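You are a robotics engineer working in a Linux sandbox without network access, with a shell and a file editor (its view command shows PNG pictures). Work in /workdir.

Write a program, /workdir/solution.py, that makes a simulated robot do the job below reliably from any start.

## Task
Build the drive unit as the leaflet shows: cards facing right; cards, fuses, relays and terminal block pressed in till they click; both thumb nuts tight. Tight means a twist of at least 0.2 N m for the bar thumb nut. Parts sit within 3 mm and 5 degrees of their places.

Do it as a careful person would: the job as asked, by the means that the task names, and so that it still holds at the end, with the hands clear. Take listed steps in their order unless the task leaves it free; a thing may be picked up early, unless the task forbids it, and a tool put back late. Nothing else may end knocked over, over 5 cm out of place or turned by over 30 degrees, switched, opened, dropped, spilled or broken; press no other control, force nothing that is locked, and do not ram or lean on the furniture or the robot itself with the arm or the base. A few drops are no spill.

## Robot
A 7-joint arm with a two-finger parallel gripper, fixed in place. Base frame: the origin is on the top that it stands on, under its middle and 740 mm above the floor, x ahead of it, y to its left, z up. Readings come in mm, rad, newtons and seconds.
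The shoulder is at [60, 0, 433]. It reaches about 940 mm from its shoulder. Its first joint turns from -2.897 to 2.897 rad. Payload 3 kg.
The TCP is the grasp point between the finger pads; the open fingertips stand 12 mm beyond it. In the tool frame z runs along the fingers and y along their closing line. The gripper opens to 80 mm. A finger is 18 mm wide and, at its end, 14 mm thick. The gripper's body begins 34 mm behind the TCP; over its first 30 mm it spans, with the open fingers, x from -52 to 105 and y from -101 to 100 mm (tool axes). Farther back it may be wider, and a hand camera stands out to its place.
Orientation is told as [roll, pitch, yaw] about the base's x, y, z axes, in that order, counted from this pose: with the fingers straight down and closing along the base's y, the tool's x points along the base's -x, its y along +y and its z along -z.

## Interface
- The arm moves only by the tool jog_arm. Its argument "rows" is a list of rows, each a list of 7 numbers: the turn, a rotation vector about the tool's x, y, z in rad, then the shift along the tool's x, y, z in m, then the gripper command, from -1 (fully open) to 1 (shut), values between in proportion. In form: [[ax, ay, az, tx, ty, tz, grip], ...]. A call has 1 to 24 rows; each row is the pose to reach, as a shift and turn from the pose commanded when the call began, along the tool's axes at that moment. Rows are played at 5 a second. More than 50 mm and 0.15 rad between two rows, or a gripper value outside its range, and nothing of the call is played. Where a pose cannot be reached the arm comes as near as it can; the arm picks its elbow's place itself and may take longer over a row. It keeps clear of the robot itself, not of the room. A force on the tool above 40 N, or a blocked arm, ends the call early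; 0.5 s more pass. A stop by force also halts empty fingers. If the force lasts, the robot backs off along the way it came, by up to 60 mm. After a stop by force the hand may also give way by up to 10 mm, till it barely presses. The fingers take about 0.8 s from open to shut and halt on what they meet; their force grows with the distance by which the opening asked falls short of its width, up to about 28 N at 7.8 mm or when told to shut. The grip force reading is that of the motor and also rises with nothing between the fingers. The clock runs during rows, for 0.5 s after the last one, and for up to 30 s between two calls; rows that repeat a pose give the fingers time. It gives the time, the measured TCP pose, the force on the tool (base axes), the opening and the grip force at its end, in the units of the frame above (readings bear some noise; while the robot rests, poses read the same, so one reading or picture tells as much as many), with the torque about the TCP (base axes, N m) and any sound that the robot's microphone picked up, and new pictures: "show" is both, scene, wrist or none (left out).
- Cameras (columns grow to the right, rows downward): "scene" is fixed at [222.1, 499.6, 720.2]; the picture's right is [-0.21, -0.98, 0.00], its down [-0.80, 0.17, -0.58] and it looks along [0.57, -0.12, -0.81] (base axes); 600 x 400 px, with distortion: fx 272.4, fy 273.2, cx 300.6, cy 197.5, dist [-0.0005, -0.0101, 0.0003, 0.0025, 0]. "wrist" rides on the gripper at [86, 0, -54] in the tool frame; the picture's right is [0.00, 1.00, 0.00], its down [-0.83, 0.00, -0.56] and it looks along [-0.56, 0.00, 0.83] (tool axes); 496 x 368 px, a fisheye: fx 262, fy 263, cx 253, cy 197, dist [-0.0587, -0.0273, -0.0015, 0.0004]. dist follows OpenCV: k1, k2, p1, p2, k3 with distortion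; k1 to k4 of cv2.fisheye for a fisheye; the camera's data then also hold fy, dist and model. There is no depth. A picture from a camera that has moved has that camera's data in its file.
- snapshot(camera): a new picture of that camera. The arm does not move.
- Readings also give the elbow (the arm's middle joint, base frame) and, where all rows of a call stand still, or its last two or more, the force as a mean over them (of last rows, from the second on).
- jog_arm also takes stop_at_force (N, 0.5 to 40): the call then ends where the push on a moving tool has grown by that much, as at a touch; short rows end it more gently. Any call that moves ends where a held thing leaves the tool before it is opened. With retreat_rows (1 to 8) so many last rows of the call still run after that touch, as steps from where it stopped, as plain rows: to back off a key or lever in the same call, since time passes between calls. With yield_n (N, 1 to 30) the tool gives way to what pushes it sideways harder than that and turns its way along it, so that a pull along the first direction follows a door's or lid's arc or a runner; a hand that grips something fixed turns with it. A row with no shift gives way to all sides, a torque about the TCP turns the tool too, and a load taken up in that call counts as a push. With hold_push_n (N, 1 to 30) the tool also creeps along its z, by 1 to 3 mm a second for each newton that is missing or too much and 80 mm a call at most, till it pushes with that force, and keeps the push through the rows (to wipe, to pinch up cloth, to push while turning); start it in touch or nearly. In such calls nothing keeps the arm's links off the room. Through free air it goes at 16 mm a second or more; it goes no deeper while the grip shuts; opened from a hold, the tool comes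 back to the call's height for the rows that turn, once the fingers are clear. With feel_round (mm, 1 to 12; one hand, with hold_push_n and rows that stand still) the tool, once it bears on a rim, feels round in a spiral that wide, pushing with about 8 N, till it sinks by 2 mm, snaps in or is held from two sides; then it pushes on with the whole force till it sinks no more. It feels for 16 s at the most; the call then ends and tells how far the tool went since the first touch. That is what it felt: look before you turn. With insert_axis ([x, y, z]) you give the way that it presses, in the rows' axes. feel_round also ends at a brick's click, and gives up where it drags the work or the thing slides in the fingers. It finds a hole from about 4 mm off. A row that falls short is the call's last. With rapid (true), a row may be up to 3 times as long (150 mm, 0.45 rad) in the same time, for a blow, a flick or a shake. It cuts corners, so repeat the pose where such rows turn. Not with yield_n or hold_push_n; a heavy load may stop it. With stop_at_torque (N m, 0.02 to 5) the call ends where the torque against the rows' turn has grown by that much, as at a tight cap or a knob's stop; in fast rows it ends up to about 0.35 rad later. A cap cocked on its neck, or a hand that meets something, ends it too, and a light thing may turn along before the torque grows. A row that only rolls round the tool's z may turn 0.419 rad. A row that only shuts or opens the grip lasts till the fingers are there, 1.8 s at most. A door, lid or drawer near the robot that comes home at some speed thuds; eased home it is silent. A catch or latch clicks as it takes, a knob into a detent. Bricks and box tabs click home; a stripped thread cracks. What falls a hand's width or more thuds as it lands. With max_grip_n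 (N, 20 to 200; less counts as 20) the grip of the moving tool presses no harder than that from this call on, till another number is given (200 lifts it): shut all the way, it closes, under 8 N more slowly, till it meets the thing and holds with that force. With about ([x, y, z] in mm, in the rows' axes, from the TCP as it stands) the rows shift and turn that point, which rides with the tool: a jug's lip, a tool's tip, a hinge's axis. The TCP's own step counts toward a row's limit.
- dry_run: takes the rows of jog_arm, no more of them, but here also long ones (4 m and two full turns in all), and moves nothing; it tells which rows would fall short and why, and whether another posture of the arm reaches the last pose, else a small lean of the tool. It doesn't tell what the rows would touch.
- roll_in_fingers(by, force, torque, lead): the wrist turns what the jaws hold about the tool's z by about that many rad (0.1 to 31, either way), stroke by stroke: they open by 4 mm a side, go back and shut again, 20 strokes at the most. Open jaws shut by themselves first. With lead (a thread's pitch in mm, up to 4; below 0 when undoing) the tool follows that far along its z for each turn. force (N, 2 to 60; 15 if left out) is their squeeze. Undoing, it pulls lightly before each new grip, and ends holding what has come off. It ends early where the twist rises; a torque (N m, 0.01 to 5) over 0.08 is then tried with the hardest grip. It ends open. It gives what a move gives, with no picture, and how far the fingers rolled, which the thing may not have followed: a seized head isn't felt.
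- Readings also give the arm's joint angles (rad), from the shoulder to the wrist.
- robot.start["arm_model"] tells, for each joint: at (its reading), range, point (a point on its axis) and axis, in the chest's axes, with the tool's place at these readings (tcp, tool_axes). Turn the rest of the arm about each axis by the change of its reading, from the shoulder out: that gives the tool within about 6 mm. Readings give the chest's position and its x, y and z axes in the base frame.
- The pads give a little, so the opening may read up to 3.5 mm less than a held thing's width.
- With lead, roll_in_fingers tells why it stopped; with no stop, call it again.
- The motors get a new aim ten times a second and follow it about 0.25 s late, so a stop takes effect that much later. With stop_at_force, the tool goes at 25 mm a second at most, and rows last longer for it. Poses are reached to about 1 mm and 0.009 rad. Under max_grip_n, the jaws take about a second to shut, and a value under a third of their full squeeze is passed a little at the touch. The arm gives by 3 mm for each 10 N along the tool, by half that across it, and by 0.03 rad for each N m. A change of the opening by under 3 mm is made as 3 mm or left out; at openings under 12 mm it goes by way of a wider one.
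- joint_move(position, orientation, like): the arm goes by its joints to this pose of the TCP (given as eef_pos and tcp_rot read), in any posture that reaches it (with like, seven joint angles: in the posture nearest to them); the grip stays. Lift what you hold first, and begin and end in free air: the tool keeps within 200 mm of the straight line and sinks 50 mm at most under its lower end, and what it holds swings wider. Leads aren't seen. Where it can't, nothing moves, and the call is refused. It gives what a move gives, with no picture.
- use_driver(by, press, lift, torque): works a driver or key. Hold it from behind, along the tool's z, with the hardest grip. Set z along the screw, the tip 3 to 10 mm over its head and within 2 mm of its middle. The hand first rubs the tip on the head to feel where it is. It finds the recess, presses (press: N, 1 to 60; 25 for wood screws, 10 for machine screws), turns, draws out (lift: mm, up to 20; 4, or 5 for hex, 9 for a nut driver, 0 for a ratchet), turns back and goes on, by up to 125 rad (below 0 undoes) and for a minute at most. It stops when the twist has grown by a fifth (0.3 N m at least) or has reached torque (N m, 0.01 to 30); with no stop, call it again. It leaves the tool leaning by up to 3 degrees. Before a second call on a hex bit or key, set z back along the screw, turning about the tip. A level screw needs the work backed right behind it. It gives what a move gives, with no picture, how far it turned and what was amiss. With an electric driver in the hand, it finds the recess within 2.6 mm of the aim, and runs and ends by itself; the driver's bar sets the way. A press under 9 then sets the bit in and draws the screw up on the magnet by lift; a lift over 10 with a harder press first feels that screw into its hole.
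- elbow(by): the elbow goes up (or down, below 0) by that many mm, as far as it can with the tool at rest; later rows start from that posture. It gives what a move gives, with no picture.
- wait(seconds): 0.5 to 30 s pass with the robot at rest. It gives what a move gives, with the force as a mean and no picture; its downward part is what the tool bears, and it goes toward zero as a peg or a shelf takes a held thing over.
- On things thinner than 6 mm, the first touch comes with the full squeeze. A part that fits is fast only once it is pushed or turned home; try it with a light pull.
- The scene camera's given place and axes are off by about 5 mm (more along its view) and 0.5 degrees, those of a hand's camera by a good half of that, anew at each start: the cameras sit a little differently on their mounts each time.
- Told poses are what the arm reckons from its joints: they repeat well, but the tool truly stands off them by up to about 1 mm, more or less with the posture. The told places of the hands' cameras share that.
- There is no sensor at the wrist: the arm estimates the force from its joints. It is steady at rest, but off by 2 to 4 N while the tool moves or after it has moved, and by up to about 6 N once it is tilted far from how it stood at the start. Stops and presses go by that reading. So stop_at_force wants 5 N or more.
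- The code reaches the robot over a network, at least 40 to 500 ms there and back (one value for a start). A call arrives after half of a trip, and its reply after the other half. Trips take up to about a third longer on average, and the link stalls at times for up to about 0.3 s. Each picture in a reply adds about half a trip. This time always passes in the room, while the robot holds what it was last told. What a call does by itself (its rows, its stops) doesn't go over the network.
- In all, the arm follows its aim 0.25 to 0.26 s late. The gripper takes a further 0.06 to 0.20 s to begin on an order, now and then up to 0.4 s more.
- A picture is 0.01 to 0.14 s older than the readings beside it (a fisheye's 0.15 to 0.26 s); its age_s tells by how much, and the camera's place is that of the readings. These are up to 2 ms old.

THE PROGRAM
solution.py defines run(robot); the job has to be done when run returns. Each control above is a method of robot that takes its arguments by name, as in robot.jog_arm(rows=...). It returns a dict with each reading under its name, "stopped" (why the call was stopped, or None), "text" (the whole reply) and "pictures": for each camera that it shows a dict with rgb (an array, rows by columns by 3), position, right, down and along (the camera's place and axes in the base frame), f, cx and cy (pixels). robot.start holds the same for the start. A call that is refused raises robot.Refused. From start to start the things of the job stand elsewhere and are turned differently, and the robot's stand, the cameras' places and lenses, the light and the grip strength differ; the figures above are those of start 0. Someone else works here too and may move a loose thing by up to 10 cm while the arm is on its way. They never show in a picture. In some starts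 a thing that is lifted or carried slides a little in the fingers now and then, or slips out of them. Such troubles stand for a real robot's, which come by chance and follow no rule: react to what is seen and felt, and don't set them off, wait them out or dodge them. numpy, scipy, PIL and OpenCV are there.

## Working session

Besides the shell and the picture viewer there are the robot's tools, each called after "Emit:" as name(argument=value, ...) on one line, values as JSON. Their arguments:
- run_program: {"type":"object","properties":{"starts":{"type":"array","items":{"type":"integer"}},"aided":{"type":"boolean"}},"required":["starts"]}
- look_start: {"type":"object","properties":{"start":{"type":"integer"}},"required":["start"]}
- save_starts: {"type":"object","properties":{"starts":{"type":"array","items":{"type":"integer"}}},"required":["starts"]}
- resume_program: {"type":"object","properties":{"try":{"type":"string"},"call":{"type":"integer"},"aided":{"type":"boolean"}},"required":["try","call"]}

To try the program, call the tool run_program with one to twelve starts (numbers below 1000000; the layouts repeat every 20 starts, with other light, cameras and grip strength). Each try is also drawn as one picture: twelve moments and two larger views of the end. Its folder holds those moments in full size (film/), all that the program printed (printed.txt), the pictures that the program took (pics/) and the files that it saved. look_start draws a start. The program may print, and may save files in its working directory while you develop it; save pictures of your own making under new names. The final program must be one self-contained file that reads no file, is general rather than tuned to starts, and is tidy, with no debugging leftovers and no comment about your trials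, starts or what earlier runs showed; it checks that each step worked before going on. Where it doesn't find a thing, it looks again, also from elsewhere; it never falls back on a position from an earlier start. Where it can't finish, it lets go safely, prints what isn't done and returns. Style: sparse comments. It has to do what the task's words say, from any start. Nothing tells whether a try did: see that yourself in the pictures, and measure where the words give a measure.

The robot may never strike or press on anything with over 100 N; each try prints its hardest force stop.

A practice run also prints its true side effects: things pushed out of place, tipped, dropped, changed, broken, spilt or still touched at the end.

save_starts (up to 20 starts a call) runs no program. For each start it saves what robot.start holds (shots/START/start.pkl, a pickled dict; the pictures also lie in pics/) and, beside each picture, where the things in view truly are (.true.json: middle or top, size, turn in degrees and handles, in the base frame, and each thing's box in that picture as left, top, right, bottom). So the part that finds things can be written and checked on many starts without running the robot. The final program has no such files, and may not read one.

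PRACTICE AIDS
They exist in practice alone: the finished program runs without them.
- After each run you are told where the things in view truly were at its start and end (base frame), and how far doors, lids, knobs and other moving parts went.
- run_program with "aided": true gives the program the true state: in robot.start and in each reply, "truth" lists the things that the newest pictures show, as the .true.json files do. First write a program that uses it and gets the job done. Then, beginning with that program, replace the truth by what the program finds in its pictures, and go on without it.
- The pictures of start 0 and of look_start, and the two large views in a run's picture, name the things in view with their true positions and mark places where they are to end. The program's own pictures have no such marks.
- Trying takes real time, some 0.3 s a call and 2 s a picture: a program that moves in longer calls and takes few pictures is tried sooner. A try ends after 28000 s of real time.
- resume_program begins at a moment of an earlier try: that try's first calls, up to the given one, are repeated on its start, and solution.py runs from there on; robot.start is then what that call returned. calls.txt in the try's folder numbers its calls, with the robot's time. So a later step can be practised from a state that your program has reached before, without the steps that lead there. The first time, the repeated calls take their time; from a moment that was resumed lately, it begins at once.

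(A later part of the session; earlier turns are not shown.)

Emit:
run_program(starts=[141,142,145])

```text
start 141: the program ran to its end; ended at 1221 s after 700 calls; force stops 0; side effects: none; picture: runs/042_start141/film.png
truly, at the start (base frame, mm): smoothing capacitor middle [571.0, 433.0, 32.0], turned 45.0 degrees; cooling fan middle [624.0, 486.0, 33.0], turned 45.0 degrees; card clamp bar middle [576.0, 139.0, 20.0], turned 45.0 degrees; cartridge fuse middle [705.0, 292.0, 21.0], turned 45.0 degrees; cartridge fuse middle [751.0, 338.0, 21.0], turned 45.0 degrees; brake relay middle [659.0, 331.0, 26.0], turned 45.0 degrees; brake relay middle [701.0, 373.0, 26.0], turned 45.0 degrees; terminal block middle [627.0, 391.0, 20.0], turned 45.0 degrees; processor card middle [225.0, 45.0, 44.0], turned 45.0 degrees; axis driver card middle [264.0, 84.0, 44.0], turned 45.0 degrees; axis driver card middle [301.0, 121.0, 44.0], turned 45.0 degrees; axis driver card middle [308.0, -34.0, 44.0], turned 45.0 degrees; axis driver card middle [345.0, 3.0, 44.0], turned 45.0 degrees; axis driver card middle [382.0, 40.0, 44.0], turned 45.0 degrees; bar thumb nut middle [744.0, 416.0, 16.0], turned 45.0 degrees; bar thumb nut middle [698.0, 462.0, 16.0], turned 45.0 degrees
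truly, at the end (base frame, mm): smoothing capacitor middle [525.0, 320.0, 43.0], turned 48.0 degrees; cooling fan middle [559.0, 340.0, 44.0], turned 45.0 degrees; card clamp bar middle [449.0, 213.0, 96.0], turned 45.0 degrees; cartridge fuse middle [454.0, 113.0, 28.0], turned 45.0 degrees; cartridge fuse middle [497.0, 155.0, 28.0], turned 45.0 degrees; brake relay middle [536.0, 195.0, 37.0], turned 46.0 degrees; brake relay middle [567.0, 226.0, 37.0], turned 45.0 degrees; terminal block middle [606.0, 265.0, 31.0], turned 45.0 degrees; processor card middle [401.0, 165.0, 55.0], turned 45.0 degrees; axis driver card middle [423.0, 186.0, 55.0], turned 45.0 degrees; axis driver card middle [461.0, 224.0, 55.0], turned 45.0 degrees; axis driver card middle [442.0, 205.0, 55.0], turned 45.0 degrees; axis driver card middle [480.0, 243.0, 56.0], turned 45.0 degrees; axis driver card middle [499.0, 263.0, 55.0], turned 45.0 degrees; bar thumb nut middle [381.0, 145.0, 108.0], turned 23.0 degrees; bar thumb nut middle [516.0, 280.0, 108.0], turned 22.0 degrees
terminal block: it did not go in
terminal block: it did not go in
terminal block: it did not go in
capacitor: it is not where it was
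The drive unit is built.

start 142: the program ran to its end; ended at 1231 s after 628 calls; force stops 0; side effects: none; picture: runs/042_start142/film.png
truly, at the start (base frame, mm): smoothing capacitor middle [535.0, 469.0, 32.0], turned 45.0 degrees; cooling fan middle [588.0, 522.0, 33.0], turned 45.0 degrees; card clamp bar middle [540.0, 174.0, 20.0], turned 45.0 degrees; cartridge fuse middle [670.0, 328.0, 21.0], turned 45.0 degrees; cartridge fuse middle [716.0, 373.0, 21.0], turned 45.0 degrees; brake relay middle [624.0, 366.0, 26.0], turned 45.0 degrees; brake relay middle [666.0, 409.0, 26.0], turned 45.0 degrees; terminal block middle [592.0, 427.0, 20.0], turned 45.0 degrees; processor card middle [189.0, 81.0, 44.0], turned 45.0 degrees; axis driver card middle [229.0, 120.0, 44.0], turned 45.0 degrees; axis driver card middle [265.0, 157.0, 44.0], turned 45.0 degrees; axis driver card middle [273.0, 2.0, 44.0], turned 45.0 degrees; axis driver card middle [310.0, 38.0, 44.0], turned 45.0 degrees; axis driver card middle [347.0, 75.0, 44.0], turned 45.0 degrees; bar thumb nut middle [708.0, 451.0, 16.0], turned 45.0 degrees; bar thumb nut middle [662.0, 497.0, 16.0], turned 45.0 degrees
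truly, at the end (base frame, mm): smoothing capacitor middle [490.0, 355.0, 43.0], turned 45.0 degrees; cooling fan middle [523.0, 374.0, 44.0], turned 44.0 degrees; card clamp bar middle [414.0, 248.0, 96.0], turned 45.0 degrees; cartridge fuse middle [418.0, 148.0, 28.0], turned 45.0 degrees; cartridge fuse middle [461.0, 191.0, 28.0], turned 45.0 degrees; brake relay middle [501.0, 231.0, 37.0], turned 45.0 degrees; brake relay middle [532.0, 262.0, 37.0], turned 45.0 degrees; terminal block middle [570.0, 300.0, 31.0], turned 45.0 degrees; processor card middle [366.0, 200.0, 55.0], turned 45.0 degrees; axis driver card middle [387.0, 222.0, 55.0], turned 45.0 degrees; axis driver card middle [425.0, 260.0, 55.0], turned 45.0 degrees; axis driver card middle [406.0, 241.0, 55.0], turned 45.0 degrees; axis driver card middle [444.0, 279.0, 55.0], turned 45.0 degrees; axis driver card middle [463.0, 298.0, 55.0], turned 45.0 degrees; bar thumb nut middle [346.0, 180.0, 108.0], turned 22.0 degrees; bar thumb nut middle [481.0, 315.0, 108.0], turned 21.0 degrees
The drive unit is built.

start 145: the program ran to its end; ended at 1267 s after 640 calls; force stops 0; side effects: none; picture: runs/042_start145/film.png
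truly, at the start (base frame, mm): smoothing capacitor middle [710.0, -97.0, 32.0], turned 0.0 degrees; cooling fan middle [785.0, -97.0, 33.0], turned 0.0 degrees; card clamp bar middle [505.0, -309.0, 20.0], turned 0.0 degrees; cartridge fuse middle [705.0, -292.0, 21.0], turned 0.0 degrees; cartridge fuse middle [770.0, -292.0, 21.0], turned 0.0 degrees; brake relay middle [700.0, -232.0, 26.0], turned 0.0 degrees; brake relay middle [760.0, -232.0, 26.0], turned 0.0 degrees; terminal block middle [720.0, -167.0, 20.0], turned 0.0 degrees; processor card middle [191.0, -127.0, 44.0], turned 0.0 degrees; axis driver card middle [246.0, -127.0, 44.0], turned 0.0 degrees; axis driver card middle [298.0, -127.0, 44.0], turned 0.0 degrees; axis driver card middle [194.0, -242.0, 44.0], turned 0.0 degrees; axis driver card middle [246.0, -242.0, 44.0], turned 0.0 degrees; axis driver card middle [298.0, -242.0, 44.0], turned 0.0 degrees; bar thumb nut middle [820.0, -232.0, 16.0], turned 0.0 degrees; bar thumb nut middle [820.0, -167.0, 16.0], turned 0.0 degrees
truly, at the end (base frame, mm): smoothing capacitor middle [597.0, -145.0, 43.0], turned -1.0 degrees; cooling fan middle [635.0, -155.0, 44.0], turned 0.0 degrees; card clamp bar middle [468.0, -168.0, 96.0], turned 0.0 degrees; cartridge fuse middle [400.0, -241.0, 28.0], turned 0.0 degrees; cartridge fuse middle [459.0, -241.0, 28.0], turned 0.0 degrees; brake relay middle [517.0, -241.0, 37.0], turned 0.0 degrees; brake relay middle [561.0, -241.0, 37.0], turned 0.0 degrees; terminal block middle [615.0, -241.0, 31.0], turned 0.0 degrees; processor card middle [400.0, -167.0, 55.0], turned 0.0 degrees; axis driver card middle [430.0, -167.0, 56.0], turned 0.0 degrees; axis driver card middle [484.0, -167.0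, 55.0], turned 0.0 degrees; axis driver card middle [457.0, -167.0, 55.0], turned 0.0 degrees; axis driver card middle [511.0, -167.0, 55.0], turned 0.0 degrees; axis driver card middle [538.0, -167.0, 55.0], turned 0.0 degrees; bar thumb nut middle [372.0, -168.0, 108.0], turned -24.0 degrees; bar thumb nut middle [563.0, -167.0, 108.0], turned -20.0 degrees
terminal block: it did not go in
The drive unit is built.
```

```bash
cd /workdir; cmp solution.py runs/042_start141/solution.py && echo "solution.py is the file that was just run"
```

```text
solution.py is the file that was just run
```

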